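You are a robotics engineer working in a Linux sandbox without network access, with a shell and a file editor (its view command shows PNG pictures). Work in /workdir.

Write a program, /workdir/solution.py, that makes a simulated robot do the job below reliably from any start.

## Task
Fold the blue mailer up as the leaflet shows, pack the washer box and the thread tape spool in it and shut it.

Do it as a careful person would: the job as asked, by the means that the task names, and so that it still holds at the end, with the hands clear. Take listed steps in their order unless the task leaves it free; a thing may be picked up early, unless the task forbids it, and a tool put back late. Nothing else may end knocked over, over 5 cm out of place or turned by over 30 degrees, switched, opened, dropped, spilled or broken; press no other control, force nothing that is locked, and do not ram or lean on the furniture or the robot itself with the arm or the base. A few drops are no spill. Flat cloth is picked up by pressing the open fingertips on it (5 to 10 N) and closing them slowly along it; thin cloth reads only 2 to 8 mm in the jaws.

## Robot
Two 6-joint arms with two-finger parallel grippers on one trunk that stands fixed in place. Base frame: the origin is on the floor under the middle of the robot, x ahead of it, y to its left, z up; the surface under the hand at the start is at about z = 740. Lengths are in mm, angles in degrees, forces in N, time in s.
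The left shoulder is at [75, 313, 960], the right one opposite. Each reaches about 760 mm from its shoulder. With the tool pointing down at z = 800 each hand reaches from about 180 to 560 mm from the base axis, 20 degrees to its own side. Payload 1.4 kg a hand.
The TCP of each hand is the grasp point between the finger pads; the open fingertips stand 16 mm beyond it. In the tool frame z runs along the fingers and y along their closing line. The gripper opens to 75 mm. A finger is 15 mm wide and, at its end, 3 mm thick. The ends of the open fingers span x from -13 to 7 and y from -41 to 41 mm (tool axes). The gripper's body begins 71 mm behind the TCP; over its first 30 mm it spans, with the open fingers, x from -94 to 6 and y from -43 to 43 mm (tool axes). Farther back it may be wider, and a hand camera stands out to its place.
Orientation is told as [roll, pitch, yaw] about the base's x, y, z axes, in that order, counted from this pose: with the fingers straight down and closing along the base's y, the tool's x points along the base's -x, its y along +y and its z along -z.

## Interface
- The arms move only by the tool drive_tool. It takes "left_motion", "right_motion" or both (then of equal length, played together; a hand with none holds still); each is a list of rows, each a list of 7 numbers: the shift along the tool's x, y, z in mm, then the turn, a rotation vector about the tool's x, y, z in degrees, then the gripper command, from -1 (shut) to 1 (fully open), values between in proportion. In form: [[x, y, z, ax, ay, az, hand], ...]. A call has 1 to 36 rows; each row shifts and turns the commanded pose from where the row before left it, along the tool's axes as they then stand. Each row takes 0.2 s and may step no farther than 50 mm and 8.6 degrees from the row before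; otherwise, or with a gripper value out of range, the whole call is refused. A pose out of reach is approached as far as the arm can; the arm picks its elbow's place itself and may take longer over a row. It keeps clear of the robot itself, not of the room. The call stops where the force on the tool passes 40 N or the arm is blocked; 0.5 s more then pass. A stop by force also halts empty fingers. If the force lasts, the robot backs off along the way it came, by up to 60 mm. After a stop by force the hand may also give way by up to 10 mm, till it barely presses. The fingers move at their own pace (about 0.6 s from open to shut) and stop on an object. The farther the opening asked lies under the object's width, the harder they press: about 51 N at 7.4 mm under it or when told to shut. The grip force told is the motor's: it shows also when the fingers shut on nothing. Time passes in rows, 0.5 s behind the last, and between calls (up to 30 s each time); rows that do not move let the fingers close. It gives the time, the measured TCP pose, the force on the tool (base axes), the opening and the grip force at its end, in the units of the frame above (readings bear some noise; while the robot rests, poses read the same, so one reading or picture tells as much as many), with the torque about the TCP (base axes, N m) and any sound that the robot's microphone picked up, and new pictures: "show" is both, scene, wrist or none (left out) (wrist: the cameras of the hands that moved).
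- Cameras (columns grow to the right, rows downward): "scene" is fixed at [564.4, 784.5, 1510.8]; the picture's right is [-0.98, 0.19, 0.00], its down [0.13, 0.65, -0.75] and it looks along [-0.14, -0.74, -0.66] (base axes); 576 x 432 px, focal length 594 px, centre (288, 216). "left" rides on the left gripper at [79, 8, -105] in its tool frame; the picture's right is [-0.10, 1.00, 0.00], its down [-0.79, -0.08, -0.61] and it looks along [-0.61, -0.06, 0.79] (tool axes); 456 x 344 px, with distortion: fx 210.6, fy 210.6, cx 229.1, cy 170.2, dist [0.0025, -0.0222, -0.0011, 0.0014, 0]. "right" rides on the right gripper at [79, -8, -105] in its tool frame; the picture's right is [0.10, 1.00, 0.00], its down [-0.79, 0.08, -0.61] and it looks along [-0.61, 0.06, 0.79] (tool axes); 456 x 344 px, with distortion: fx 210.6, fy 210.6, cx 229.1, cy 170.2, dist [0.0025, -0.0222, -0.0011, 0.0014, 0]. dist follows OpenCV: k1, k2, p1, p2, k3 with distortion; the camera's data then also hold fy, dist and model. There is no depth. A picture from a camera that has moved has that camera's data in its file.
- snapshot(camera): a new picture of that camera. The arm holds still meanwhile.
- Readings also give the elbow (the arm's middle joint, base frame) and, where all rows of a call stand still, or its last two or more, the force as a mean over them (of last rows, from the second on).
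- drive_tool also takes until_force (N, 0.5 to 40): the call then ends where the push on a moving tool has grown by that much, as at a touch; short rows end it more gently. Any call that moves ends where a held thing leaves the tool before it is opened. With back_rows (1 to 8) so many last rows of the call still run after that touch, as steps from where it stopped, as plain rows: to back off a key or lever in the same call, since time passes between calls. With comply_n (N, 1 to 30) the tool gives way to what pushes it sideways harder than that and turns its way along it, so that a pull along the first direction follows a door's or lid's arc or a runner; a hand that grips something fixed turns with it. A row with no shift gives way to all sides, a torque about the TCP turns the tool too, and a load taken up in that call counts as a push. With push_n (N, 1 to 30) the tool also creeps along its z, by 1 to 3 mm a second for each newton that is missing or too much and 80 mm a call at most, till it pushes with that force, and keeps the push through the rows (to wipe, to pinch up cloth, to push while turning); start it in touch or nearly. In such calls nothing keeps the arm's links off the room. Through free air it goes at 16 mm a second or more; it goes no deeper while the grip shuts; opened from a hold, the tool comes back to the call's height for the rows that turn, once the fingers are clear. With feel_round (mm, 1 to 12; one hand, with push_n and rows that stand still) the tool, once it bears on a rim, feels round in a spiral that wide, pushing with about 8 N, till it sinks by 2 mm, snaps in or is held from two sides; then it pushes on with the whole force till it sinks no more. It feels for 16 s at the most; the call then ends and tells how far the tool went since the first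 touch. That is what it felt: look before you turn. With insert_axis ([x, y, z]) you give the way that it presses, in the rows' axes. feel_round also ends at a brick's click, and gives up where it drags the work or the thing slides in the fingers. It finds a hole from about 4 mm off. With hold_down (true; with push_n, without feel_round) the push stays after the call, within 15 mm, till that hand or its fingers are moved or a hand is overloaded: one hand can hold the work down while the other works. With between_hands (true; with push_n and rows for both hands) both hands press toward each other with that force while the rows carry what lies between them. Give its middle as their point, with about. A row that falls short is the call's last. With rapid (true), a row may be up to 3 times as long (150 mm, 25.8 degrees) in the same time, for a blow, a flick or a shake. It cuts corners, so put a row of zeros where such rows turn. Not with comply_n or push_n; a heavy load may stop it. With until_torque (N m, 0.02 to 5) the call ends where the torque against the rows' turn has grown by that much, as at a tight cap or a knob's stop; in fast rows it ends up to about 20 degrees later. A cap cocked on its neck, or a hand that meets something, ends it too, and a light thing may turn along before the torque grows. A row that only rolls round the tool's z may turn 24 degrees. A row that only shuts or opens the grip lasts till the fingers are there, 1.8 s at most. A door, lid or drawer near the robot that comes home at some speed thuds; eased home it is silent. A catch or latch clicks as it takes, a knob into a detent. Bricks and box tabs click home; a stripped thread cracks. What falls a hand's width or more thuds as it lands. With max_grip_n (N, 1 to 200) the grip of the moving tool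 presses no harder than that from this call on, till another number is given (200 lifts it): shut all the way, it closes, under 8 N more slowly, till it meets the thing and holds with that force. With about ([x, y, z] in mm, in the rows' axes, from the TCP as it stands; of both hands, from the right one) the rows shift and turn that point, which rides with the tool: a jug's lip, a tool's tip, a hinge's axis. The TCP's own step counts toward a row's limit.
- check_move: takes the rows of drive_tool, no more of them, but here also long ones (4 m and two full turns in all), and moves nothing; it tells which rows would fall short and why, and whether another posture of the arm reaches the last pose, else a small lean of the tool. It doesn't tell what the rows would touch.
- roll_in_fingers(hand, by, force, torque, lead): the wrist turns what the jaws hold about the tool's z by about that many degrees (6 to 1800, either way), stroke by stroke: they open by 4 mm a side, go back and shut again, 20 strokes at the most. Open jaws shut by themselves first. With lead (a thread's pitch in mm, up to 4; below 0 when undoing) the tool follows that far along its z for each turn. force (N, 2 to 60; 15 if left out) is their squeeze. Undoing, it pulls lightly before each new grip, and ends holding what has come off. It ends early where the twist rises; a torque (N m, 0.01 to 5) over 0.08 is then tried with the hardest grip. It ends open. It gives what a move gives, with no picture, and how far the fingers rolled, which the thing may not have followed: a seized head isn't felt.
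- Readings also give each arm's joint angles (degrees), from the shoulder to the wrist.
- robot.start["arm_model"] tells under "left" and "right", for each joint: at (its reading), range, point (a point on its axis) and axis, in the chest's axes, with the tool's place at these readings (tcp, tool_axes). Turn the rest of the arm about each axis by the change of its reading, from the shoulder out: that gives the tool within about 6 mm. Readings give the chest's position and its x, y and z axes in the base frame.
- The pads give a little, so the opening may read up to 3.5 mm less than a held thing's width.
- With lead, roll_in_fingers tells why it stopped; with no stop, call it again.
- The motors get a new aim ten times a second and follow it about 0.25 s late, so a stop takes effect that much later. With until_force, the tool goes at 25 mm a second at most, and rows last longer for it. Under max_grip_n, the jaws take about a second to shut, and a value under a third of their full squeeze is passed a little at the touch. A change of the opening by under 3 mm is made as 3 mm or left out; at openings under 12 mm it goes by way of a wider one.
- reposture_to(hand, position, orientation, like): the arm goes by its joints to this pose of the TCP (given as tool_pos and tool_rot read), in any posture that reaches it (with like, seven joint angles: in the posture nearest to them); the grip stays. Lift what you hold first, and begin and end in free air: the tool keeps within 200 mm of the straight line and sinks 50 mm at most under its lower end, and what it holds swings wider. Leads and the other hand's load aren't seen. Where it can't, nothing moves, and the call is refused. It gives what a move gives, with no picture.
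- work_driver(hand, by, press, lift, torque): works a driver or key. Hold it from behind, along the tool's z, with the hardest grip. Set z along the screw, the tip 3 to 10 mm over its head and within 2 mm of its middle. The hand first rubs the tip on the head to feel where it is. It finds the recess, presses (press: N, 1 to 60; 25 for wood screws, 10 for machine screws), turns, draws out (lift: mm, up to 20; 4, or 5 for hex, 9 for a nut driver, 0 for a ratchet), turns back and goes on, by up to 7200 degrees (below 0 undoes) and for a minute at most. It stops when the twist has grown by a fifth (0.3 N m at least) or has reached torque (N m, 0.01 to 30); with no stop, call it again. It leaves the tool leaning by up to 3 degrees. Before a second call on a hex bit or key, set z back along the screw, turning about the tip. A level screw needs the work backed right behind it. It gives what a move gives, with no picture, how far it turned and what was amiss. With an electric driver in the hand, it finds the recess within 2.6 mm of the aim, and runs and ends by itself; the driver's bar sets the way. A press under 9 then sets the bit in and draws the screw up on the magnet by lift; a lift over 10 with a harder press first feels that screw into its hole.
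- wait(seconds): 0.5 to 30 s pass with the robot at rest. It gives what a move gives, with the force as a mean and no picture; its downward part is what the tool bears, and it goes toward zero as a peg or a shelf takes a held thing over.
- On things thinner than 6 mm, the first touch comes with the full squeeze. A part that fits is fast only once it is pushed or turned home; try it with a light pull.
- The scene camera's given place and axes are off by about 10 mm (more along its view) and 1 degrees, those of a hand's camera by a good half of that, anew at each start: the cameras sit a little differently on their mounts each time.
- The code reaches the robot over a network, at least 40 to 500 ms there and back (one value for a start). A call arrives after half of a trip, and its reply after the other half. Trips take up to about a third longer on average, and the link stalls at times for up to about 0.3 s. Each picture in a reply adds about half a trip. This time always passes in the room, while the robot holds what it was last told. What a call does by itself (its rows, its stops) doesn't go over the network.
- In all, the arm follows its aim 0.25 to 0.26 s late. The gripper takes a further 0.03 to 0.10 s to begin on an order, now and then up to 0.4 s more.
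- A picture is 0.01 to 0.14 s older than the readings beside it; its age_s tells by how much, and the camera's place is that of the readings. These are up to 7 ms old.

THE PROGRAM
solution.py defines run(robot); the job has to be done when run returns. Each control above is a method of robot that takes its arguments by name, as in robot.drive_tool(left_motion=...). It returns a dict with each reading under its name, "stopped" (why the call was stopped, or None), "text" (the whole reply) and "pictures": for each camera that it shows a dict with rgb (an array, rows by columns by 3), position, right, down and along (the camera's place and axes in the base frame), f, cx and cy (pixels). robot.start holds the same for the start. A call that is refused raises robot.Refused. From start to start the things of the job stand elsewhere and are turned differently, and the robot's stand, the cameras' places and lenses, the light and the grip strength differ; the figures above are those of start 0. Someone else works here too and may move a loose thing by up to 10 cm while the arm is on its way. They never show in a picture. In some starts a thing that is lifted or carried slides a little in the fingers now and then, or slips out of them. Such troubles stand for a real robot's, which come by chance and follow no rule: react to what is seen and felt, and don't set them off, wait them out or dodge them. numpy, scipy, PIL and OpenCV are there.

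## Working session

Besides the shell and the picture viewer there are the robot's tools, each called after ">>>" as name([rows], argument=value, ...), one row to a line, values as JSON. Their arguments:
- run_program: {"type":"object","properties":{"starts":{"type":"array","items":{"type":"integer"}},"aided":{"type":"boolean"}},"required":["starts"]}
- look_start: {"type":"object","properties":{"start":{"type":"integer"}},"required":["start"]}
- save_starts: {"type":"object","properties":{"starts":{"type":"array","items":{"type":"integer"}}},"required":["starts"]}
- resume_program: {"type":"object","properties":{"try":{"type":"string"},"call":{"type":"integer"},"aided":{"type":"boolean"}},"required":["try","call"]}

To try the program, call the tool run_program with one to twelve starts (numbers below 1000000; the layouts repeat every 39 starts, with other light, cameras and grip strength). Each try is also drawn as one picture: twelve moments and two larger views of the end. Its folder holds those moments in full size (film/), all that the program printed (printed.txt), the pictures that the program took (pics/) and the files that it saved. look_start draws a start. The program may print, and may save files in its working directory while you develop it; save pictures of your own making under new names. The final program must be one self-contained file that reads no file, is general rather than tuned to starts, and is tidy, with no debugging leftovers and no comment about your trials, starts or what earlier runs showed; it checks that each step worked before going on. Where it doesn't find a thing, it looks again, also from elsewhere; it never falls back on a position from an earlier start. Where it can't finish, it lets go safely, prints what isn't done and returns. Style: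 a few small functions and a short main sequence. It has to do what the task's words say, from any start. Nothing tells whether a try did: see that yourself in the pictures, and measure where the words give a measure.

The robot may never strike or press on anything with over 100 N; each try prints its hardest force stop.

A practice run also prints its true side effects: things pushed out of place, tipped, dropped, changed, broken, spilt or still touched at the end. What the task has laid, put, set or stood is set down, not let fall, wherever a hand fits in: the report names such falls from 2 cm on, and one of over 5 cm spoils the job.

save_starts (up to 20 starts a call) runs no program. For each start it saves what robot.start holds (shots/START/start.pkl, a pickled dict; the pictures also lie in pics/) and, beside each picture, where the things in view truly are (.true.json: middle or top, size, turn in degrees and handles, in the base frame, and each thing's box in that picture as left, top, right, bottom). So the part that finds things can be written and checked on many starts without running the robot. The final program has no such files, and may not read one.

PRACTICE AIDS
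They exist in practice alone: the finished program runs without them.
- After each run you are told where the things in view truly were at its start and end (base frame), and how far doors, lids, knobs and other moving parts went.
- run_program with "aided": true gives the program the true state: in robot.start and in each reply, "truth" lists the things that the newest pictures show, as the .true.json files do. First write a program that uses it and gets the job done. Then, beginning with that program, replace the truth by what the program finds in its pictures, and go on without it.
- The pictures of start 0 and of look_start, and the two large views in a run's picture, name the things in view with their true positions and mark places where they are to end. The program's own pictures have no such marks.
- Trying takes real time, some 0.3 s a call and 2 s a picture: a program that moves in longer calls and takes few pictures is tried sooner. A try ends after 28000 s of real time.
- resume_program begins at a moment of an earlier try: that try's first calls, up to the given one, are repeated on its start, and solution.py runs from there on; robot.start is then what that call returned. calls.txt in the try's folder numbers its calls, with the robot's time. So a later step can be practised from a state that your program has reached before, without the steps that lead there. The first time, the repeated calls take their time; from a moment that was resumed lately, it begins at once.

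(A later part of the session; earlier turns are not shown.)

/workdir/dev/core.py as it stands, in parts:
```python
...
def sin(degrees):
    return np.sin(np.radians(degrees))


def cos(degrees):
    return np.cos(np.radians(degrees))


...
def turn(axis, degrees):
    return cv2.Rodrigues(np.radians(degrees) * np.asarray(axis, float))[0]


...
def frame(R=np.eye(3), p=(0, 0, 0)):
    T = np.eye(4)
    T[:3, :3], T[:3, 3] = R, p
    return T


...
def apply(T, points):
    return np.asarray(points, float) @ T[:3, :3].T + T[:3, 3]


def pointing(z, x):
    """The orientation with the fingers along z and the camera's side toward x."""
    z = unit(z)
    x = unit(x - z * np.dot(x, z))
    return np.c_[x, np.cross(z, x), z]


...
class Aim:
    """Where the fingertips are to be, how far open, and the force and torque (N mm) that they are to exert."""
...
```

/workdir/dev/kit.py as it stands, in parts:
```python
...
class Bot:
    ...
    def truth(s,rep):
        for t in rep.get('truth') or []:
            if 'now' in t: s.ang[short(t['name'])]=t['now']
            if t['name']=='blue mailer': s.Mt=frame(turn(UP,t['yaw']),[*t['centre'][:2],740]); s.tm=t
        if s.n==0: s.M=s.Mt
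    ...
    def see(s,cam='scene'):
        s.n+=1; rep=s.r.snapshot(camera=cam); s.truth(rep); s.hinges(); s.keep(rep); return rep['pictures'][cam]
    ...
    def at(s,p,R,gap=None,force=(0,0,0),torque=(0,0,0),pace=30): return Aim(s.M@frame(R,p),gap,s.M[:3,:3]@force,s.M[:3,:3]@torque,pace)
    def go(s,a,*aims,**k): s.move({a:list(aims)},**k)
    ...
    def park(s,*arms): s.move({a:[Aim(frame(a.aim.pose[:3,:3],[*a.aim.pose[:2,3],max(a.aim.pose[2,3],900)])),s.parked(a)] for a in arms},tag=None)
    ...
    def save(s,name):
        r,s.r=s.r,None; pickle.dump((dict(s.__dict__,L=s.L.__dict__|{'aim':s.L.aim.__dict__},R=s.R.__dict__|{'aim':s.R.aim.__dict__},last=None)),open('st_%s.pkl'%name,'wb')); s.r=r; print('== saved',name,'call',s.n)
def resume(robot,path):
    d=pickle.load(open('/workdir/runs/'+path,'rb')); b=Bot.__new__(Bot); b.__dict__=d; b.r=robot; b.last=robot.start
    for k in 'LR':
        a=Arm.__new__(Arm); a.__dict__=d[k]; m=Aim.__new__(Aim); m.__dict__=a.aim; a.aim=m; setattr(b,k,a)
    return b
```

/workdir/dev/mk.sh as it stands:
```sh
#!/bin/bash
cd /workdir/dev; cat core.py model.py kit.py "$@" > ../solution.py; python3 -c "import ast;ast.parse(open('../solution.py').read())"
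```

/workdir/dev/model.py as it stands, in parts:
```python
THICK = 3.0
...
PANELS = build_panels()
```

>>> resume_program(try="013_start0", call=20, aided=true)

```text
start 0: the program ran to its end; ended at 80 s after 30 calls; force stops 0; side effects: none; picture: runs/015_start0/film.png
truly, at the start (base frame, mm): blue mailer middle [364.0, 16.0, 741.0], turned -137.0 degrees; washer box middle [567.0, 229.0, 749.0], turned -178.0 degrees; blue mailer inside top [366.0, 13.0, 743.0], turned -137.0 degrees; thread tape spool middle [633.0, 96.0, 748.0], turned 35.0 degrees; blue mailer right outer wall middle [278.0, -65.0, 741.0], turned to -0.0 degrees (shut 90.0, open 0.0); blue mailer right wall top middle [254.0, -87.0, 741.0], turned to 0.0 degrees (shut 90.0, open 0.0); blue mailer right front ear middle [229.0, 1.0, 741.0], turned to -0.0 degrees (shut 90.0, open 0.0); blue mailer right inner wall middle [231.0, -109.0, 741.0], turned to 0.0 degrees (shut 90.0, open 0.0); blue mailer right back ear middle [340.0, -118.0, 741.0], turned to 0.0 degrees (shut 90.0, open 0.0); blue mailer front wall middle [307.0, 76.0, 741.0], turned to -0.0 degrees (shut 90.0, open 0.0); blue mailer back wall middle [421.0, -45.0, 741.0], turned to -0.0 degrees (shut 90.0, open 0.0); blue mailer right lid wing middle [405.0, -172.0, 741.0], turned to 0.0 degrees (shut 90.0, open 0.0); blue mailer lid middle [476.0, -104.0, 741.0], turned to -0.0 degrees (shut 90.0, open 0.0); blue mailer left front ear middle [387.0, 149.0, 741.0], turned to -0.0 degrees (shut 90.0, open 0.0); blue mailer left outer wall middle [449.0, 96.0, 741.0], turned to -0.0 degrees (shut 90.0, open 0.0); blue mailer left back ear middle [499.0, 30.0, 741.0], turned to 0.0 degrees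 (shut 90.0, open 0.0)
truly, at the end (base frame, mm): blue mailer middle [376.0, 11.0, 742.0], turned -141.0 degrees; washer box middle [567.0, 229.0, 749.0], turned -178.0 degrees; blue mailer inside top [378.0, 8.0, 743.0], turned -141.0 degrees; thread tape spool middle [633.0, 96.0, 748.0], turned 35.0 degrees; blue mailer right inner wall middle [234.0, -103.0, 742.0], turned to -0.0 degrees (shut 90.0, open 0.0); blue mailer right wall top middle [259.0, -83.0, 742.0], turned to 0.0 degrees (shut 90.0, open 0.0); blue mailer right outer wall middle [284.0, -63.0, 742.0], turned to -0.0 degrees (shut 90.0, open 0.0); blue mailer right back ear middle [343.0, -121.0, 742.0], turned to 0.0 degrees (shut 90.0, open 0.0); blue mailer right front ear middle [240.0, 6.0, 742.0], turned to 0.0 degrees (shut 90.0, open 0.0); blue mailer right lid wing middle [403.0, -179.0, 742.0], turned to 0.0 degrees (shut 90.0, open 0.0); blue mailer back wall middle [428.0, -54.0, 742.0], turned to -0.0 degrees (shut 90.0, open 0.0); blue mailer front wall middle [324.0, 75.0, 742.0], turned to 0.1 degrees (shut 90.0, open 0.0); blue mailer lid middle [479.0, -117.0, 742.0], turned to 0.0 degrees (shut 90.0, open 0.0); blue mailer left outer wall middle [467.0, 84.0, 742.0], turned to 0.0 degrees (shut 90.0, open 0.0); blue mailer tuck flap middle [528.0, -178.0, 742.0], turned to 0.1 degrees (shut 90.0, open 0.0); blue mailer left back ear middle [512.0, 15.0, 742.0], turned to 0.0 degrees (shut 90.0, open 0.0)
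truly, parts that move: blue mailer right outer wall turns from 90 (shut) to 0 (open) degrees: -0 at the start, -0 to 0.2 on the way, -0 at the end; blue mailer right wall top turns from 90 (shut) to 0 (open) degrees: 0 at the start, 0 to 0.3 on the way, 0 at the end; blue mailer right front ear turns from 90 (shut) to 0 (open) degrees: -0 at the start, -0 to -0 on the way, 0 at the end; blue mailer right inner wall turns from 90 (shut) to 0 (open) degrees: 0 at the start, 0 to 0 on the way, -0 at the end; blue mailer right back ear turns from 90 (shut) to 0 (open) degrees: 0 at the start, 0 to 0 on the way, 0 at the end; blue mailer front wall turns from 90 (shut) to 0 (open) degrees: -0 at the start, -0 to 0.1 on the way, 0.1 at the end; blue mailer back wall turns from 90 (shut) to 0 (open) degrees: -0 at the start, -0 to -0 on the way, -0 at the end; blue mailer right lid wing turns from 90 (shut) to 0 (open) degrees: 0 at the start, 0 to 0 on the way, 0 at the end
#21 press r p [ 4.1 -0.3  3.5] e [ 4.1 -0.3  0.5] r [ 0. -0.  0.] F [-0.  -0.  -5.8] o 75.0 g 0.0
#22 turn 20 r p [3.2 1.9 4.3] e [3.2 1.9 1.3] r [ 0. -1. -0.] F [-0.3 -0.1 -6. ] o 75.0 g 0.0
        [364.0, 16.0, 741.0] -136.0 0
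#24 drag r p [ 0.9 31.3  3.9] e [0.9 1.3 0.9] r [ 0.  0. -0.] F [ 0.2  2.2 -5.8] o 75.0 g 0.0
        [375.0, 7.0, 741.0] -137.0 0
#27 press r p [ 3.6 -0.6  2.5] e [ 3.6 -0.6 -0.5] r [ 0. -0. -0.] F [  0.2   0.  -13.3] o 75.0 g 0.0
#28 turn -20 r p [ 3.7 -0.8  2.9] e [ 3.7 -0.8 -0.1] r [ 0. -0.  1.] F [  0.   -0.2 -13.1] o 75.0 g 0.1
        [375.0, 7.0, 741.0] -137.0 0
#30 drag r p [  0.4 -31.2   3.4] e [ 0.4 -1.2  0.4] r [-0. -0. -0.] F [  0.   -5.5 -13.9] o 75.0 g 0.0
        [364.0, 23.0, 741.0] -137.0 0
#33 press r p [ 2.9 -0.   4.1] e [ 2.9 -0.   1.1] r [ 0. -0. -0.] F [-0.  -0.1 -2.6] o 75.0 g 0.0
#34 turn 20 r p [0.7 0.8 5. ] e [0.7 0.8 2. ] r [-0.  0. -1.] F [ 0.3  0.  -2.3] o 75.0 g 0.1
        [364.0, 23.0, 741.0] -136.0 0
#36 drag r p [-0.4 29.1  4.6] e [-0.4 -0.9  1.6] r [0. 1. 0.] F [ 0.7  1.1 -2.5] o 75.0 g 0.1
        [369.0, 17.0, 741.0] -136.0 0
#39 press r p [121.1  -0.1   2.7] e [ 4.1 -0.1 -0.3] r [ 0. -0. -0.] F [ 0.  -0.  -7.2] o 75.0 g 0.1
#40 turn -20 r p [121.6  -0.    3. ] e [ 4.6 -0.  -0. ] r [ 0. -1. -0.] F [-0.2 -0.2 -7.4] o 75.0 g 0.0
        [376.0, 11.0, 741.0] -141.0 0
#43 press r p [  4.3 165.2   2. ] e [ 4.3  0.2 -1. ] r [ 0. -0. -0.] F [ 0.1 -0.2 -7.1] o 75.0 g 0.1
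#44 turn 20 r p [ 15.2 166.3   3. ] e [15.2  1.3  0. ] r [ 0. -3.  0.] F [-1.2 -0.5 -8.1] o 75.0 g 0.0
        [376.0, 11.0, 742.0] -141.0 0
  !! None [('right hand out of reach, approached as far as the arm can', "row 14 (row 14: the arm would meet the robot's body; short by 4.0 mm and 0.0 degrees)")]
#47 press r p [184.5   0.9   3.1] e [0. 0. 0.] r [0. 0. 0.] F [-0.5 -0.2  4. ] o 75.0 g 0.1
  !! None [('right hand out of reach, approached as far as the arm can', "row 1 (row 1: the arm would meet the robot's body; short by 8.0 mm and 5.0 degrees)")]
#48 turn -20 r p [184.5   0.9   3.1] e [0. 0. 0.] r [0. 0. 0.] F [0.1 0.3 0.1] o 75.0 g 0.1
        [376.0, 11.0, 742.0] -141.0 0
```

```bash
cd /workdir/dev; cat > e6.py <<'EOF'
def run(robot):
    b=resume(robot,'013_start0/st_cal.pkl'); L,R=b.L,b.R
    s=1
    for z,gap,N in (([0,0,-1],60,5),([0,0,-1],60,16),([0,0,-1],0,10),([-.4,0,-1],60,10),([0,.4,-1],40,10),([0,-.4,-1],0,10)):
        b.M=b.Mt; D=pointing(z,[1,0,0]); p=np.array([0,0,3+gap/2*abs(D[2,1])+6*abs(D[2,0])])
        b.go(R,b.at(p+[0,0,60],D,gap,pace=40),b.at(p+[0,0,3],D,pace=15),b.at(p,D,force=[0,0,-N]),tag='press')
        for d in (25,50,100):
            b.go(R,b.at(p+[0,d*s,0],D,force=[0,.4*N*s,-N],pace=8),tag='drag %d'%d); b.n+=1; b.truth(robot.snapshot(camera='scene')); print('    ',(inv(b.M)@b.Mt)[:2,3],b.tm['yaw'])
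        a=R.aim.pose; b.go(R,Aim(a),Aim(frame(p=[0,0,50])@a),tag=None); s=-s
        if s==1:
            b.n+=1; b.truth(robot.snapshot(camera='scene'))
EOF
./mk.sh e6.py
```

```text
(no output)
```

>>> resume_program(try="013_start0", call=20, aided=true)

```text
start 0: the program ran to its end; ended at 98 s after 51 calls; force stops 0; side effects: none; picture: runs/016_start0/film.png
truly, at the start (base frame, mm): blue mailer middle [364.0, 16.0, 741.0], turned -137.0 degrees; washer box middle [567.0, 229.0, 749.0], turned -178.0 degrees; blue mailer inside top [366.0, 13.0, 743.0], turned -137.0 degrees; thread tape spool middle [633.0, 96.0, 748.0], turned 35.0 degrees; blue mailer right outer wall middle [278.0, -65.0, 741.0], turned to -0.0 degrees (shut 90.0, open 0.0); blue mailer right wall top middle [254.0, -87.0, 741.0], turned to 0.0 degrees (shut 90.0, open 0.0); blue mailer right front ear middle [229.0, 1.0, 741.0], turned to -0.0 degrees (shut 90.0, open 0.0); blue mailer right inner wall middle [231.0, -109.0, 741.0], turned to 0.0 degrees (shut 90.0, open 0.0); blue mailer right back ear middle [340.0, -118.0, 741.0], turned to 0.0 degrees (shut 90.0, open 0.0); blue mailer front wall middle [307.0, 76.0, 741.0], turned to -0.0 degrees (shut 90.0, open 0.0); blue mailer back wall middle [421.0, -45.0, 741.0], turned to -0.0 degrees (shut 90.0, open 0.0); blue mailer right lid wing middle [405.0, -172.0, 741.0], turned to 0.0 degrees (shut 90.0, open 0.0); blue mailer lid middle [476.0, -104.0, 741.0], turned to -0.0 degrees (shut 90.0, open 0.0); blue mailer left front ear middle [387.0, 149.0, 741.0], turned to -0.0 degrees (shut 90.0, open 0.0); blue mailer left outer wall middle [449.0, 96.0, 741.0], turned to -0.0 degrees (shut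 90.0, open 0.0); blue mailer left back ear middle [499.0, 30.0, 741.0], turned to 0.0 degrees (shut 90.0, open 0.0)
truly, at the end (base frame, mm): blue mailer middle [366.0, 44.0, 741.0], turned -135.0 degrees; washer box middle [567.0, 229.0, 749.0], turned -178.0 degrees; blue mailer inside top [369.0, 42.0, 743.0], turned -135.0 degrees; thread tape spool middle [633.0, 96.0, 748.0], turned 35.0 degrees; blue mailer front wall middle [307.0, 103.0, 742.0], turned to 0.1 degrees (shut 90.0, open 0.0); blue mailer back wall middle [425.0, -14.0, 741.0], turned to 0.0 degrees (shut 90.0, open 0.0); blue mailer right outer wall middle [283.0, -39.0, 742.0], turned to 0.1 degrees (shut 90.0, open 0.0); blue mailer left outer wall middle [449.0, 128.0, 742.0], turned to 0.0 degrees (shut 90.0, open 0.0); blue mailer right front ear middle [232.0, 25.0, 742.0], turned to 0.1 degrees (shut 90.0, open 0.0); blue mailer left front ear middle [385.0, 179.0, 742.0], turned to 0.1 degrees (shut 90.0, open 0.0); blue mailer right back ear middle [347.0, -90.0, 742.0], turned to 0.0 degrees (shut 90.0, open 0.0); blue mailer left back ear middle [501.0, 64.0, 742.0], turned to 0.0 degrees (shut 90.0, open 0.0); blue mailer right wall top middle [260.0, -62.0, 742.0], turned to 0.0 degrees (shut 90.0, open 0.0); blue mailer left wall top middle [472.0, 151.0, 742.0], turned to 0.0 degrees (shut 90.0, open 0.0); blue mailer lid middle [483.0, -72.0, 741.0], turned to -0.0 degrees (shut 90.0, open 0.0); blue mailer right inner wall middle [238.0, -85.0, 742.0], turned to 0.0 degrees (shut 90.0, open 0.0)
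truly, parts that move: blue mailer right outer wall turns from 90 (shut) to 0 (open) degrees: -0 at the start, -0 to 0.1 on the way, 0.1 at the end; blue mailer right wall top turns from 90 (shut) to 0 (open) degrees: 0 at the start, 0 to 0 on the way, 0 at the end; blue mailer right front ear turns from 90 (shut) to 0 (open) degrees: -0 at the start, -0 to 0.1 on the way, 0.1 at the end; blue mailer right inner wall turns from 90 (shut) to 0 (open) degrees: 0 at the start, 0 to 0 on the way, 0 at the end; blue mailer right back ear turns from 90 (shut) to 0 (open) degrees: 0 at the start, 0 to 0.1 on the way, 0 at the end; blue mailer front wall turns from 90 (shut) to 0 (open) degrees: -0 at the start, -0.1 to 0.2 on the way, 0.1 at the end; blue mailer back wall turns from 90 (shut) to 0 (open) degrees: -0 at the start, -0 to 0.1 on the way, 0 at the end; blue mailer right lid wing turns from 90 (shut) to 0 (open) degrees: 0 at the start, 0 to 0 on the way, 0 at the end
 0. 0.] F [ 0.   1.9 -5.6] o 59.5 g 1.2
     [-1.  50.2] -139.0
#29 press r p [ 3.5 -1.3  1.9] e [ 3.5 -1.3 -1.1] r [-0. -0.  0.] F [  0.1   0.1 -15.4] o 59.2 g 0.1
#30 drag 25 r p [  1.7 -23.3   2.4] e [ 1.7  1.7 -0.6] r [-0. -0. -0.] F [  0.1  -6.4 -15.5] o 59.8 g 1.7
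     [ -1.8 -14.3] -139.0
#32 drag 50 r p [ -0.8 -50.4   2.6] e [-0.8 -0.4 -0.4] r [-0. -0. -0.] F [ -0.1  -6.3 -16.1] o 59.5 g 1.1
     [ -3.1 -37.1] -137.0
#34 drag 100 r p [ -3.4 -98.7   3.2] e [-3.4  1.3  0.2] r [-0.  1. -0.] F [  0.3  -6.4 -15.9] o 59.5 g 0.7
     [ -4.7 -74.1] -133.0
#38 press r p [4.4 0.6 3.5] e [4.4 0.6 0.5] r [ 0. -1. -0.] F [-0.  -0.1 -9.8] o 0.0 g 37.1
#39 drag 25 r p [ 3.2 17.9  3.1] e [ 3.2 -7.1  0.1] r [-1. -0.  0.] F [ 0.1  4.9 -9.7] o 0.0 g 36.6
     [-1.1  9.9] -133.0
#41 drag 50 r p [ 0.7 45.2  3.2] e [ 0.7 -4.8  0.2] r [-1. -0.  0.] F [ -0.2   4.7 -10.3] o 0.0 g 37.2
     [-3.2 31.2] -134.0
#43 drag 100 r p [-0.1 96.5  2.7] e [-0.1 -3.5 -0.3] r [-0.  0. -0.] F [ 0.2  4.4 -9.8] o 0.0 g 36.8
     [-2.4 73. ] -134.0
#46 press r p [ 8.4 -2.2  3.5] e [ 8.4 -2.2 -1.7] r [-0. -1.  0.] F [ -0.6   0.2 -10.5] o 60.0 g 0.5
#47 drag 25 r p [  8.1 -26.2   4.6] e [ 8.1 -1.2 -0.6] r [-0. -1.  0.] F [ -0.7  -3.9 -10.9] o 60.0 g 0.1
     [ -0.9 -10.6] -135.0
#49 drag 50 r p [  7.7 -47.1   4.8] e [ 7.7  2.9 -0.4] r [-0. -1. -0.] F [ -0.3  -4.2 -10.4] o 59.8 g 0.0
     [ -2.5 -21.9] -135.0
#51 drag 100 r p [  5.2 -98.    4.9] e [ 5.2  2.  -0.3] r [-0. -1. -0.] F [ -0.9  -4.1 -10.9] o 59.8 g 0.2
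     [ -5.9 -54.4] -134.0
#55 press r p [ 3.3 -3.  11.7] e [ 3.3 -3.   1.3] r [-1. -0. -0.] F [-0.   0.5 -9.9] o 39.5 g 0.1
#56 drag 25 r p [ 1.2 14.2 11.7] e [  1.2 -10.8   1.3] r [-2.  0.  0.] F [ -0.1   5.7 -10.1] o 40.0 g 0.0
     [-0.5  9.2] -134.0
#58 drag 50 r p [-1.  39.1 11.6] e [ -1.  -10.9   1.2] r [-2.  1.  0.] F [-0.   5.7 -9.7] o 40.0 g 0.6
     [-1.6 27.6] -135.0
#60 drag 100 r p [-2.3 89.8 10.9] e [ -2.3 -10.2   0.5] r [-3.  1.  0.] F [-0.   5.5 -9. ] o 40.0 g 0.4
     [-1.7 66.5] -135.0
#63 press r p [1.6 1.6 2.2] e [ 1.6  1.6 -0.8] r [ 0. -0.  0.] F [  0.1  -0.3 -10. ] o 0.0 g 39.6
#64 drag 25 r p [ -0.9 -21.6   3.5] e [-0.9  3.4  0.5] r [0. 0. 0.] F [  0.1  -4.6 -10.6] o 0.0 g 39.2
     [ -0.7 -12. ] -135.0
#66 drag 50 r p [ -2.5 -45.    3.8] e [-2.5  5.   0.8] r [ 0.  0. -0.] F [  0.1  -5.  -12.1] o 0.0 g 39.4
     [ -1.4 -32.5] -135.0
#68 drag 100 r p [ -2.6 -95.7   4.2] e [-2.6  4.3  1.2] r [0. 1. 0.] F [  0.5  -4.8 -11.1] o 0.0 g 39.1
     [ -0.7 -77.1] -135.0
```

```bash
cd /workdir/runs; cat 016_start0/printed.txt | cut -c1-130 | head -22
```

```text
#21 press r p [ 3.9 -0.8  3.6] e [ 3.9 -0.8  0.6] r [ 0. -0.  0.] F [ 0.  -0.  -4.8] o 59.2 g 0.0
#22 drag 25 r p [ 2.1 29.8  3.8] e [2.1 4.8 0.8] r [ 0. -0. -0.] F [-0.   1.5 -4.9] o 59.2 g 0.0
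     [-0.5 14.1] -137.0
#24 drag 50 r p [ 0.6 49.2  3.5] e [ 0.6 -0.8  0.5] r [ 0. -0.  0.] F [-0.1  1.9 -5.5] o 59.5 g 0.5
     [-0.8 24. ] -138.0
#26 drag 100 r p [-0.8 99.3  3.3] e [-0.8 -0.7  0.3] r [0. 0. 0.] F [ 0.   1.9 -5.6] o 59.5 g 1.2
     [-1.  50.2] -139.0
#29 press r p [ 3.5 -1.3  1.9] e [ 3.5 -1.3 -1.1] r [-0. -0.  0.] F [  0.1   0.1 -15.4] o 59.2 g 0.1
#30 drag 25 r p [  1.7 -23.3   2.4] e [ 1.7  1.7 -0.6] r [-0. -0. -0.] F [  0.1  -6.4 -15.5] o 59.8 g 1.7
     [ -1.8 -14.3] -139.0
#32 drag 50 r p [ -0.8 -50.4   2.6] e [-0.8 -0.4 -0.4] r [-0. -0. -0.] F [ -0.1  -6.3 -16.1] o 59.5 g 1.1
     [ -3.1 -37.1] -137.0
#34 drag 100 r p [ -3.4 -98.7   3.2] e [-3.4  1.3  0.2] r [-0.  1. -0.] F [  0.3  -6.4 -15.9] o 59.5 g 0.7
     [ -4.7 -74.1] -133.0
#38 press r p [4.4 0.6 3.5] e [4.4 0.6 0.5] r [ 0. -1. -0.] F [-0.  -0.1 -9.8] o 0.0 g 37.1
#39 drag 25 r p [ 3.2 17.9  3.1] e [ 3.2 -7.1  0.1] r [-1. -0.  0.] F [ 0.1  4.9 -9.7] o 0.0 g 36.6
     [-1.1  9.9] -133.0
#41 drag 50 r p [ 0.7 45.2  3.2] e [ 0.7 -4.8  0.2] r [-1. -0.  0.] F [ -0.2   4.7 -10.3] o 0.0 g 37.2
     [-3.2 31.2] -134.0
#43 drag 100 r p [-0.1 96.5  2.7] e [-0.1 -3.5 -0.3] r [-0.  0. -0.] F [ 0.2  4.4 -9.8] o 0.0 g 36.8
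     [-2.4 73. ] -134.0
#46 press r p [ 8.4 -2.2  3.5] e [ 8.4 -2.2 -1.7] r [-0. -1.  0.] F [ -0.6   0.2 -10.5] o 60.0 g 0.5
```

```bash
cd /workdir
cd dev; cat > e7.py <<'EOF'
def fork(b,x,phi,gap,e=5,press=12,lift=0,out=0,pace=8):
    t=np.array([0,-cos(phi),sin(phi)]); n=np.array([0,-sin(phi),-cos(phi)])
    P=np.array([x,-53.9+e-out,3+lift+max(0,-3*cos(phi))])
    return b.at(P+n*gap/2,pointing(-t,[1,0,0]),gap,[0,0,-press],pace=pace)
def run(robot):
    b=resume(robot,'013_start0/st_cal.pkl'); L,R=b.L,b.R
    x=40
    b.go(R,fork(b,x,90,75,press=0,lift=130,pace=40),fork(b,x,53,68,press=0,lift=60,out=18,pace=30),fork(b,x,53,68,press=0,lift=12,out=18,pace=15),fork(b,x,53,68,press=0,lift=3),fork(b,x,53,68))
    for gaps in ((60,52,47,42,37),(32,27,22,17,12)):
        b.go(R,*[fork(b,x,53,g,e=2+g/20) for g in gaps],show='both',tag='close')
    def pinch(phi,**k): a=fork(b,x,phi,3,e=1.5,**k); a.gap=0; return a
    b.go(R,pinch(60),show='both',tag='pinch',max_grip_n=25)
    for top in (90,110,125):
        b.go(R,pinch(top,press=8,pace=12),show='both',tag='top %d'%top)
        a=pinch(top-30,press=0,lift=2); b.go(R,pinch(top-30,press=8,pace=12),a,tag=None); a=pinch(top-30,press=0,lift=8); a.gap=25; b.go(R,a,show='both',tag='free')
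        if top<125: a=pinch(top-30,press=0,lift=0); a.gap=25; b.go(R,a,pinch(top-30,press=0),tag=None)
    a=pinch(95,press=0,lift=90,pace=30); a.gap=25; b.go(R,a); b.park(R); b.see(); b.save('front')
EOF
./mk.sh e7.py
```

```text
(no output)
```

>>> resume_program(try="013_start0", call=20, aided=true)

```text
start 0: the program ran to its end; ended at 72 s after 18 calls; force stops 0; side effects: none; picture: runs/017_start0/film.png
truly, at the start (base frame, mm): blue mailer middle [364.0, 16.0, 741.0], turned -137.0 degrees; washer box middle [567.0, 229.0, 749.0], turned -178.0 degrees; blue mailer inside top [366.0, 13.0, 743.0], turned -137.0 degrees; thread tape spool middle [633.0, 96.0, 748.0], turned 35.0 degrees; blue mailer right outer wall middle [278.0, -65.0, 741.0], turned to -0.0 degrees (shut 90.0, open 0.0); blue mailer right wall top middle [254.0, -87.0, 741.0], turned to 0.0 degrees (shut 90.0, open 0.0); blue mailer right front ear middle [229.0, 1.0, 741.0], turned to -0.0 degrees (shut 90.0, open 0.0); blue mailer right inner wall middle [231.0, -109.0, 741.0], turned to 0.0 degrees (shut 90.0, open 0.0); blue mailer right back ear middle [340.0, -118.0, 741.0], turned to 0.0 degrees (shut 90.0, open 0.0); blue mailer front wall middle [307.0, 76.0, 741.0], turned to -0.0 degrees (shut 90.0, open 0.0); blue mailer back wall middle [421.0, -45.0, 741.0], turned to -0.0 degrees (shut 90.0, open 0.0); blue mailer right lid wing middle [405.0, -172.0, 741.0], turned to 0.0 degrees (shut 90.0, open 0.0); blue mailer lid middle [476.0, -104.0, 741.0], turned to -0.0 degrees (shut 90.0, open 0.0); blue mailer left front ear middle [387.0, 149.0, 741.0], turned to -0.0 degrees (shut 90.0, open 0.0); blue mailer left outer wall middle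 [449.0, 96.0, 741.0], turned to -0.0 degrees (shut 90.0, open 0.0); blue mailer left back ear middle [499.0, 30.0, 741.0], turned to 0.0 degrees (shut 90.0, open 0.0)
truly, at the end (base frame, mm): blue mailer middle [376.0, 8.0, 742.0], turned -136.0 degrees; washer box middle [567.0, 229.0, 749.0], turned -178.0 degrees; blue mailer inside top [379.0, 5.0, 743.0], turned -136.0 degrees; thread tape spool middle [633.0, 96.0, 748.0], turned 35.0 degrees; blue mailer right lid wing middle [422.0, -179.0, 742.0], turned to 0.1 degrees (shut 90.0, open 0.0); blue mailer right inner wall middle [246.0, -119.0, 742.0], turned to -0.0 degrees (shut 90.0, open 0.0); blue mailer left front ear middle [397.0, 142.0, 742.0], turned to 0.0 degrees (shut 90.0, open 0.0); blue mailer right back ear middle [356.0, -127.0, 742.0], turned to 0.0 degrees (shut 90.0, open 0.0); blue mailer right wall top middle [269.0, -97.0, 742.0], turned to -0.0 degrees (shut 90.0, open 0.0); blue mailer right outer wall middle [292.0, -74.0, 742.0], turned to 0.0 degrees (shut 90.0, open 0.0); blue mailer front wall middle [318.0, 67.0, 742.0], turned to 0.1 degrees (shut 90.0, open 0.0); blue mailer left inner wall middle [506.0, 135.0, 742.0], turned to 0.0 degrees (shut 90.0, open 0.0); blue mailer left wall top middle [483.0, 113.0, 742.0], turned to 0.0 degrees (shut 90.0, open 0.0); blue mailer left outer wall middle [460.0, 90.0, 742.0], turned to 0.0 degrees (shut 90.0, open 0.0); blue mailer lid middle [491.0, -110.0, 742.0], turned to 0.0 degrees (shut 90.0, open 0.0); blue mailer tuck flap middle [546.0, -165.0, 742.0], turned to 0.0 degrees (shut 90.0, open 0.0)
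truly, parts that move: blue mailer right outer wall turns from 90 (shut) to 0 (open) degrees: -0 at the start, -0 to -0 on the way, 0 at the end; blue mailer right wall top turns from 90 (shut) to 0 (open) degrees: 0 at the start, 0 to 0 on the way, -0 at the end; blue mailer right front ear turns from 90 (shut) to 0 (open) degrees: -0 at the start, -0 to 0.1 on the way, 0.1 at the end; blue mailer right inner wall turns from 90 (shut) to 0 (open) degrees: 0 at the start, 0 to 0 on the way, -0 at the end; blue mailer right back ear turns from 90 (shut) to 0 (open) degrees: 0 at the start, 0 to 0 on the way, 0 at the end; blue mailer front wall turns from 90 (shut) to 0 (open) degrees: -0 at the start, -0.1 to 0.1 on the way, 0.1 at the end; blue mailer back wall turns from 90 (shut) to 0 (open) degrees: -0 at the start, -0 to -0 on the way, 0 at the end; blue mailer right lid wing turns from 90 (shut) to 0 (open) degrees: 0 at the start, 0 to 0.1 on the way, 0.1 at the end
  !! None [('right hand out of reach, approached as far as the arm can', "row 20 (row 20: the arm would meet the robot's body; short by 10.0 mm and 0.0 degrees)")]
#21  r p [ 42.9 -93.5  27.9] e [0. 0. 0.] r [0. 0. 0.] F [ 0.1 -0.9  1. ] o 69.0 g 0.0
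  !! None [('right hand out of reach, approached as far as the arm can', "row 1 (row 1: the arm would meet the robot's body; short by 17.0 mm and 1.0 degrees)")]
#22 close r p [ 42.4 -93.5  27.8] e [0. 0. 0.] r [0. 0. 0.] F [ 0.3 -0.4  0.2] o 66.0 g 0.1
        [364.0, 16.0, 741.0] -137.0 0
  !! None [('right hand out of reach, approached as far as the arm can', "row 1 (row 1: the arm would meet the robot's body; short by 12.0 mm and 1.0 degrees)")]
#23 close r p [ 42.6 -93.3  26.7] e [0. 0. 0.] r [0. 0. 0.] F [ 0.3 -0.4  0.2] o 36.0 g 0.1
        [364.0, 16.0, 741.0] -137.0 0
  !! None [('right hand out of reach, approached as far as the arm can', "row 1 (row 1: the arm would meet the robot's body; short by 12.0 mm and 3.0 degrees)")]
#24 pinch r p [ 42.4 -93.4  25.9] e [0. 0. 0.] r [0. 0. 0.] F [-0.1 -0.3  0.8] o 11.0 g 0.1
        [364.0, 16.0, 741.0] -137.0 0
#25 top 90 r p [ 42.5 -74.2   3.9] e [  2.5 -20.3   0.9] r [-4. -0.  0.] F [-0.4  3.1 -7.1] o 0.0 g 12.2
        [372.0, 11.0, 742.0] -136.0 0
#27 free r p [ 36.9 -53.5  15.9] e [-3.1  0.2  5.7] r [1. 1. 0.] F [ 0.6  0.7 -3.5] o 25.0 g 0.1
        [375.0, 10.0, 742.0] -136.0 0
#29 top 110 r p [ 36.1 -54.9   3.6] e [-3.9 -1.1 -0.9] r [0. 1. 0.] F [ 0.3  0.5 -6.3] o 0.0 g 39.4
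        [375.0, 9.0, 742.0] -136.0 0
#31 free r p [ 40.4 -52.1  10.3] e [ 0.4  1.8 -0.5] r [ 1. -0.  0.] F [-0.  -0.4 -0.5] o 25.0 g 0.0
        [373.0, 11.0, 742.0] -136.0 0
#33 top 125 r p [ 39.6 -52.5   2.8] e [-0.4  1.1 -2.8] r [1. 0. 0.] F [ 0.1  0.2 -6.6] o 0.0 g 29.3
        [375.0, 9.0, 742.0] -136.0 0
#35 free r p [ 40.4 -53.7   8.9] e [ 0.4  0.2 -2.5] r [ 0. -0.  0.] F [-0.1 -0.1  1. ] o 25.0 g 0.1
        [376.0, 8.0, 742.0] -136.0 0
#36  r p [ 41.3 -52.8  89.8] e [ 1.3  1.1 -3.6] r [ 0. -0.  0.] F [ 0.1 -0.1  1.6] o 25.0 g 0.0
        [376.0, 8.0, 742.0] -136.0 0
== saved front call 38
```

```bash
cd /workdir
cd dev; cat >> model.py <<'EOF'


def panel_frames(angles):
    """Where each panel's flat coordinates lie in the base panel's frame, at these crease angles."""
    frames = {}
    for name, (parent, point, axis, _) in PANELS.items():
        if parent is None:
            frames[name] = np.eye(4)
        else:
            R, p = turn([*axis, 0], angles.get(name, 0)), np.array([*point, THICK / 2])
            frames[name] = frames[parent] @ frame(R, p - R @ p)
    return frames
EOF
cat > ops.py <<'EOF'
def fork(b,x,phi,gap,e=5,press=12,lift=0,out=0,pace=8,cam=-1):
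    t=np.array([0,-cos(phi),sin(phi)]); n=np.array([0,-sin(phi),-cos(phi)])
    P=np.array([x,-53.9+e-out,3+lift+max(0,-3*cos(phi))])
    return b.at(P+n*gap/2,pointing(-t,[cam,0,0]),gap,[0,0,-press],pace=pace)
def pinch(b,x,phi,gap=0,**k): a=fork(b,x,phi,3,e=1.5,**k); a.gap=gap; return a
def poke(b,name,angles,point,R,F=0,off=0,pace=12,gap=0):
    T=panel_frames(angles)[name]; n=T[:3,2]; d=R.T@n
    tip=R@[6 if d[0]>0 else -3,3*np.sign(d[1]),0]
    return b.at(apply(T,[*point,-off])-tip,R,gap,F*n,pace=pace)
def shifted(a,d,gap=None,pace=25): return Aim(frame(p=d)@a.pose,a.gap if gap is None else gap,pace=pace)
def hold(b,a,p,R,N=14,tag='hold'):
    b.go(a,b.at([*p,75],R,0,pace=35),b.at([*p,7],R,pace=20),b.at([*p,4],R,force=[0,0,-N]),tag=tag)
EOF
cat > e8.py <<'EOF'
def run(robot):
    b=resume(robot,'013_start0/st_cal.pkl'); L,R=b.L,b.R
    x=-35
    b.go(L,fork(b,x,90,75,press=0,lift=130,pace=40),fork(b,x,54,68,press=0,lift=60,out=18,pace=30),fork(b,x,54,68,press=0,lift=12,out=18,pace=15),fork(b,x,54,68,press=0,lift=3,e=8),fork(b,x,54,68,e=8))
    for gaps in ((60,52,47,42,37),(32,27,22,17,12)):
        b.go(L,*[fork(b,x,54,g,e=3+g/14) for g in gaps],show='both',tag='close')
    b.go(L,pinch(b,x,60),pinch(b,x,60),show='both',tag='pinch')
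    b.go(L,pinch(b,x,105,press=8,pace=12),show='both',tag='top')
    b.go(L,pinch(b,x,76,press=4,pace=12),pinch(b,x,58,press=3,pace=12),show='both',tag='tilt'); b.save('tilt')
    b.M=frame(b.Mt[:3,:3],b.Mt[:3,3])
    S=pointing([-.2,-sin(39),-cos(39)],[0,-1,0])
    b.go(R,b.at([103,225,130],S,0,pace=40),b.at([103,222,6],S,pace=20),b.at([103,186,6],S,pace=12),show='both',tag='under')
    b.go(L,pinch(b,x,74,press=3,pace=12),pinch(b,x,74,gap=30,press=0,lift=4),tag=None); b.go(L,shifted(L.aim,[0,0,0]+b.M[:3,:3]@[0,-20,75]),show='both')
    b.M=b.Mt; H=pointing([0,sin(22),-cos(22)],[-1,0,0]); hold(b,L,[-30,-8],H); b.see(); b.save('held')
    for th,y,xx,F,off in ((20,190,100,.8,12),(45,188,98,1,4),(70,175,80,1.1,0),(90,142,60,1.5,0),(105,108,50,2.4,0),(119,96,50,3.2,0)):
        b.go(R,poke(b,'back',{'back':th},[xx,y],S,F,off),show='both',tag='th %d'%th)
    b.go(R,poke(b,'back',{'back':85},[50,96],S,0,12),show='both'); b.go(R,shifted(R.aim,b.M[:3,:3]@[60,60,60])); b.see(); b.save('back')
EOF
./mk.sh ops.py e8.py
```

```text
(no output)
```

>>> resume_program(try="013_start0", call=20, aided=true)

```text
start 0: the program ran to its end; ended at 81 s after 21 calls; force stops 2, the hardest at 40 N; side effects: returns is still touched; picture: runs/018_start0/film.png
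truly, at the start (base frame, mm): blue mailer middle [364.0, 16.0, 741.0], turned -137.0 degrees; washer box middle [567.0, 229.0, 749.0], turned -178.0 degrees; blue mailer inside top [366.0, 13.0, 743.0], turned -137.0 degrees; thread tape spool middle [633.0, 96.0, 748.0], turned 35.0 degrees; blue mailer right outer wall middle [278.0, -65.0, 741.0], turned to -0.0 degrees (shut 90.0, open 0.0); blue mailer right wall top middle [254.0, -87.0, 741.0], turned to 0.0 degrees (shut 90.0, open 0.0); blue mailer right front ear middle [229.0, 1.0, 741.0], turned to -0.0 degrees (shut 90.0, open 0.0); blue mailer right inner wall middle [231.0, -109.0, 741.0], turned to 0.0 degrees (shut 90.0, open 0.0); blue mailer right back ear middle [340.0, -118.0, 741.0], turned to 0.0 degrees (shut 90.0, open 0.0); blue mailer front wall middle [307.0, 76.0, 741.0], turned to -0.0 degrees (shut 90.0, open 0.0); blue mailer back wall middle [421.0, -45.0, 741.0], turned to -0.0 degrees (shut 90.0, open 0.0); blue mailer right lid wing middle [405.0, -172.0, 741.0], turned to 0.0 degrees (shut 90.0, open 0.0); blue mailer lid middle [476.0, -104.0, 741.0], turned to -0.0 degrees (shut 90.0, open 0.0); blue mailer left front ear middle [387.0, 149.0, 741.0], turned to -0.0 degrees (shut 90.0, open 0.0); blue mailer left outer wall middle [449.0, 96.0, 741.0], turned to -0.0 degrees (shut 90.0, open 0.0); blue mailer left back ear middle [499.0, 30.0, 741.0], turned to 0.0 degrees (shut 90.0, open 0.0)
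truly, at the end (base frame, mm): blue mailer middle [382.0, 2.0, 741.0], turned -139.0 degrees; washer box middle [567.0, 229.0, 749.0], turned -178.0 degrees; blue mailer inside top [385.0, -1.0, 743.0], turned -139.0 degrees; thread tape spool middle [633.0, 96.0, 748.0], turned 35.0 degrees; blue mailer front wall middle [335.0, 56.0, 764.0], turned to 51.2 degrees (shut 90.0, open 0.0); blue mailer left outer wall middle [471.0, 80.0, 742.0], turned to 0.3 degrees (shut 90.0, open 0.0); blue mailer left front ear middle [417.0, 127.0, 763.0], turned to -0.0 degrees (shut 90.0, open 0.0); blue mailer right lid wing middle [418.0, -187.0, 742.0], turned to 0.1 degrees (shut 90.0, open 0.0); blue mailer back wall middle [438.0, -60.0, 741.0], turned to -0.0 degrees (shut 90.0, open 0.0); blue mailer left wall top middle [495.0, 101.0, 742.0], turned to -0.2 degrees (shut 90.0, open 0.0); blue mailer right back ear middle [355.0, -131.0, 742.0], turned to 0.5 degrees (shut 90.0, open 0.0); blue mailer left back ear middle [518.0, 13.0, 742.0], turned to 0.7 degrees (shut 90.0, open 0.0); blue mailer right front ear middle [254.0, -16.0, 763.0], turned to -0.1 degrees (shut 90.0, open 0.0); blue mailer left inner wall middle [519.0, 122.0, 742.0], turned to -0.2 degrees (shut 90.0, open 0.0); blue mailer right outer wall middle [294.0, -76.0, 742.0], turned to 0.2 degrees (shut 90.0, open 0.0); blue mailer lid middle [491.0, -121.0, 742.0], turned to 0.2 degrees (shut 90.0, open 0.0)
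truly, parts that move: blue mailer right outer wall turns from 90 (shut) to 0 (open) degrees: -0 at the start, -0 to 0.6 on the way, 0.2 at the end; blue mailer right wall top turns from 90 (shut) to 0 (open) degrees: 0 at the start, -0.2 to 0 on the way, -0.2 at the end; blue mailer right front ear turns from 90 (shut) to 0 (open) degrees: -0 at the start, -0.1 to -0 on the way, -0.1 at the end; blue mailer right inner wall turns from 90 (shut) to 0 (open) degrees: 0 at the start, -0.3 to 0 on the way, -0.3 at the end; blue mailer right back ear turns from 90 (shut) to 0 (open) degrees: 0 at the start, 0 to 0.5 on the way, 0.5 at the end; blue mailer front wall turns from 90 (shut) to 0 (open) degrees: -0 at the start, -0 to 101.6 on the way, 51.2 at the end; blue mailer back wall turns from 90 (shut) to 0 (open) degrees: -0 at the start, -0 to 1.6 on the way, -0 at the end; blue mailer right lid wing turns from 90 (shut) to 0 (open) degrees: 0 at the start, 0 to 0.1 on the way, 0.1 at the end
] F [-0.7  2.4 -3. ] o 14.5 g 25.8
       front=41 [355.0, 29.0, 741.0] -135.0 0
  !! stopped in row 6 (left hand): the force on the tool passed its limit at 40 N (the readings are from after the stop); the commanded pose is now the measured one []
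#25 pinch l p [-37.5 -71.8   3.5] e [0. 0. 0.] r [0. 0. 0.] F [-0.3  0.2 -0.1] o 2.5 g 18.9
       front=61 [354.0, 31.0, 743.0] -135.0 1
#26 top l p [-37.2 -64.1   1.3] e [ -2.2 -10.2  -2.9] r [-2.  0.  1.] F [ 0.8  0.8 -5.5] o 3.0 g 20.7
       front=102 [361.0, 23.0, 743.0] -136.0 1
#27 tilt l p [-38.8 -56.5   0.5] e [-3.8 -2.8 -1.7] r [-0.  0.  1.] F [ 1.2 -1.2 -1.2] o 2.5 g 18.4
       front=58 [363.0, 19.0, 742.0] -137.0 0
== saved tilt call 27
  !leeway right [-5.4 58.2 56.8 88.6 56.2 29.4]
  !! stopped in row 18 (right hand): the arm was blocked (forearm on something outside); the commanded pose is now the measured one []
#28 under r p [100.6 229.5  29.2] e [0. 0. 0.] r [0. 0. 0.] F [0.5 0.4 0.3] o 0.0 g 39.7
       front=57 [365.0, 18.0, 742.0] -137.0 0
#30  l p [-40.2 -60.3  97.5] e [-5.2 13.6 15.9] r [4. 2. 1.] F [-0.2  1.  -6.5] o 30.2 g 0.1
       front=51 [383.0, 2.0, 742.0] -139.0 0
#31 hold l p [-30.  -19.4  -0.4] e [  0.  -11.4  -4.4] r [-2. -1.  1.] F [ -0.    0.5 -13.4] o 0.0 g 35.8
       front=51 [382.0, 2.0, 741.0] -139.0 0
== saved held call 32
#33 th 20 r p [103.  188.5  34.1] e [ 1.  -2.6  3.1] r [-1. -1.  0.] F [-0.5  0.3  0.1] o 0.0 g 39.5
       front=51 [382.0, 2.0, 741.0] -139.0 0
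#34 th 45 r p [100.1 153.3  90.4] e [ 0.1 -4.1  2.3] r [-1. -0. -0.] F [0.2 0.2 0.5] o 0.0 g 39.2
       front=51 [382.0, 2.0, 741.0] -139.0 0
#35 th 70 r p [ 83.6  97.6 112.7] e [ 1.6 -3.9  2.3] r [-1. -1.  0.] F [-0.3 -0.3 -0.3] o 0.0 g 39.1
       front=51 [382.0, 2.0, 741.0] -139.0 0
#36 th 90 r p [64.8 55.2 88. ] e [ 2.8 -4.9  2.8] r [-1. -1.  0.] F [ 0.  -0.4  0. ] o 0.0 g 39.6
       front=51 [382.0, 2.0, 741.0] -139.0 0
#37 th 105 r p [49.7 40.  53.8] e [ 3.5 -6.1  2.5] r [-1. -1.  1.] F [-0.9 -0.7 -0.7] o 0.0 g 39.1
       front=51 [382.0, 2.0, 741.0] -139.0 0
#38 th 119 r p [52.9 30.5 35.4] e [ 6.7 -9.  -0.8] r [-1. -2.  1.] F [-0.3 -0.3 -0.5] o 0.0 g 39.2
       front=51 [382.0, 2.0, 741.0] -139.0 0
#39  r p [50.3 76.6 40.6] e [-1.7  0.9  2.6] r [ 0.  1. -0.] F [ 0.1 -0.3 -0.4] o 0.0 g 39.6
       front=51 [382.0, 2.0, 741.0] -139.0 0
#40  r p [111.5 136.3  98.5] e [-0.5  0.6  0.6] r [ 0.  0. -0.] F [ 0.2 -0.2  0. ] o 0.0 g 39.0
       front=51 [382.0, 2.0, 741.0] -139.0 0
== saved back call 41
```

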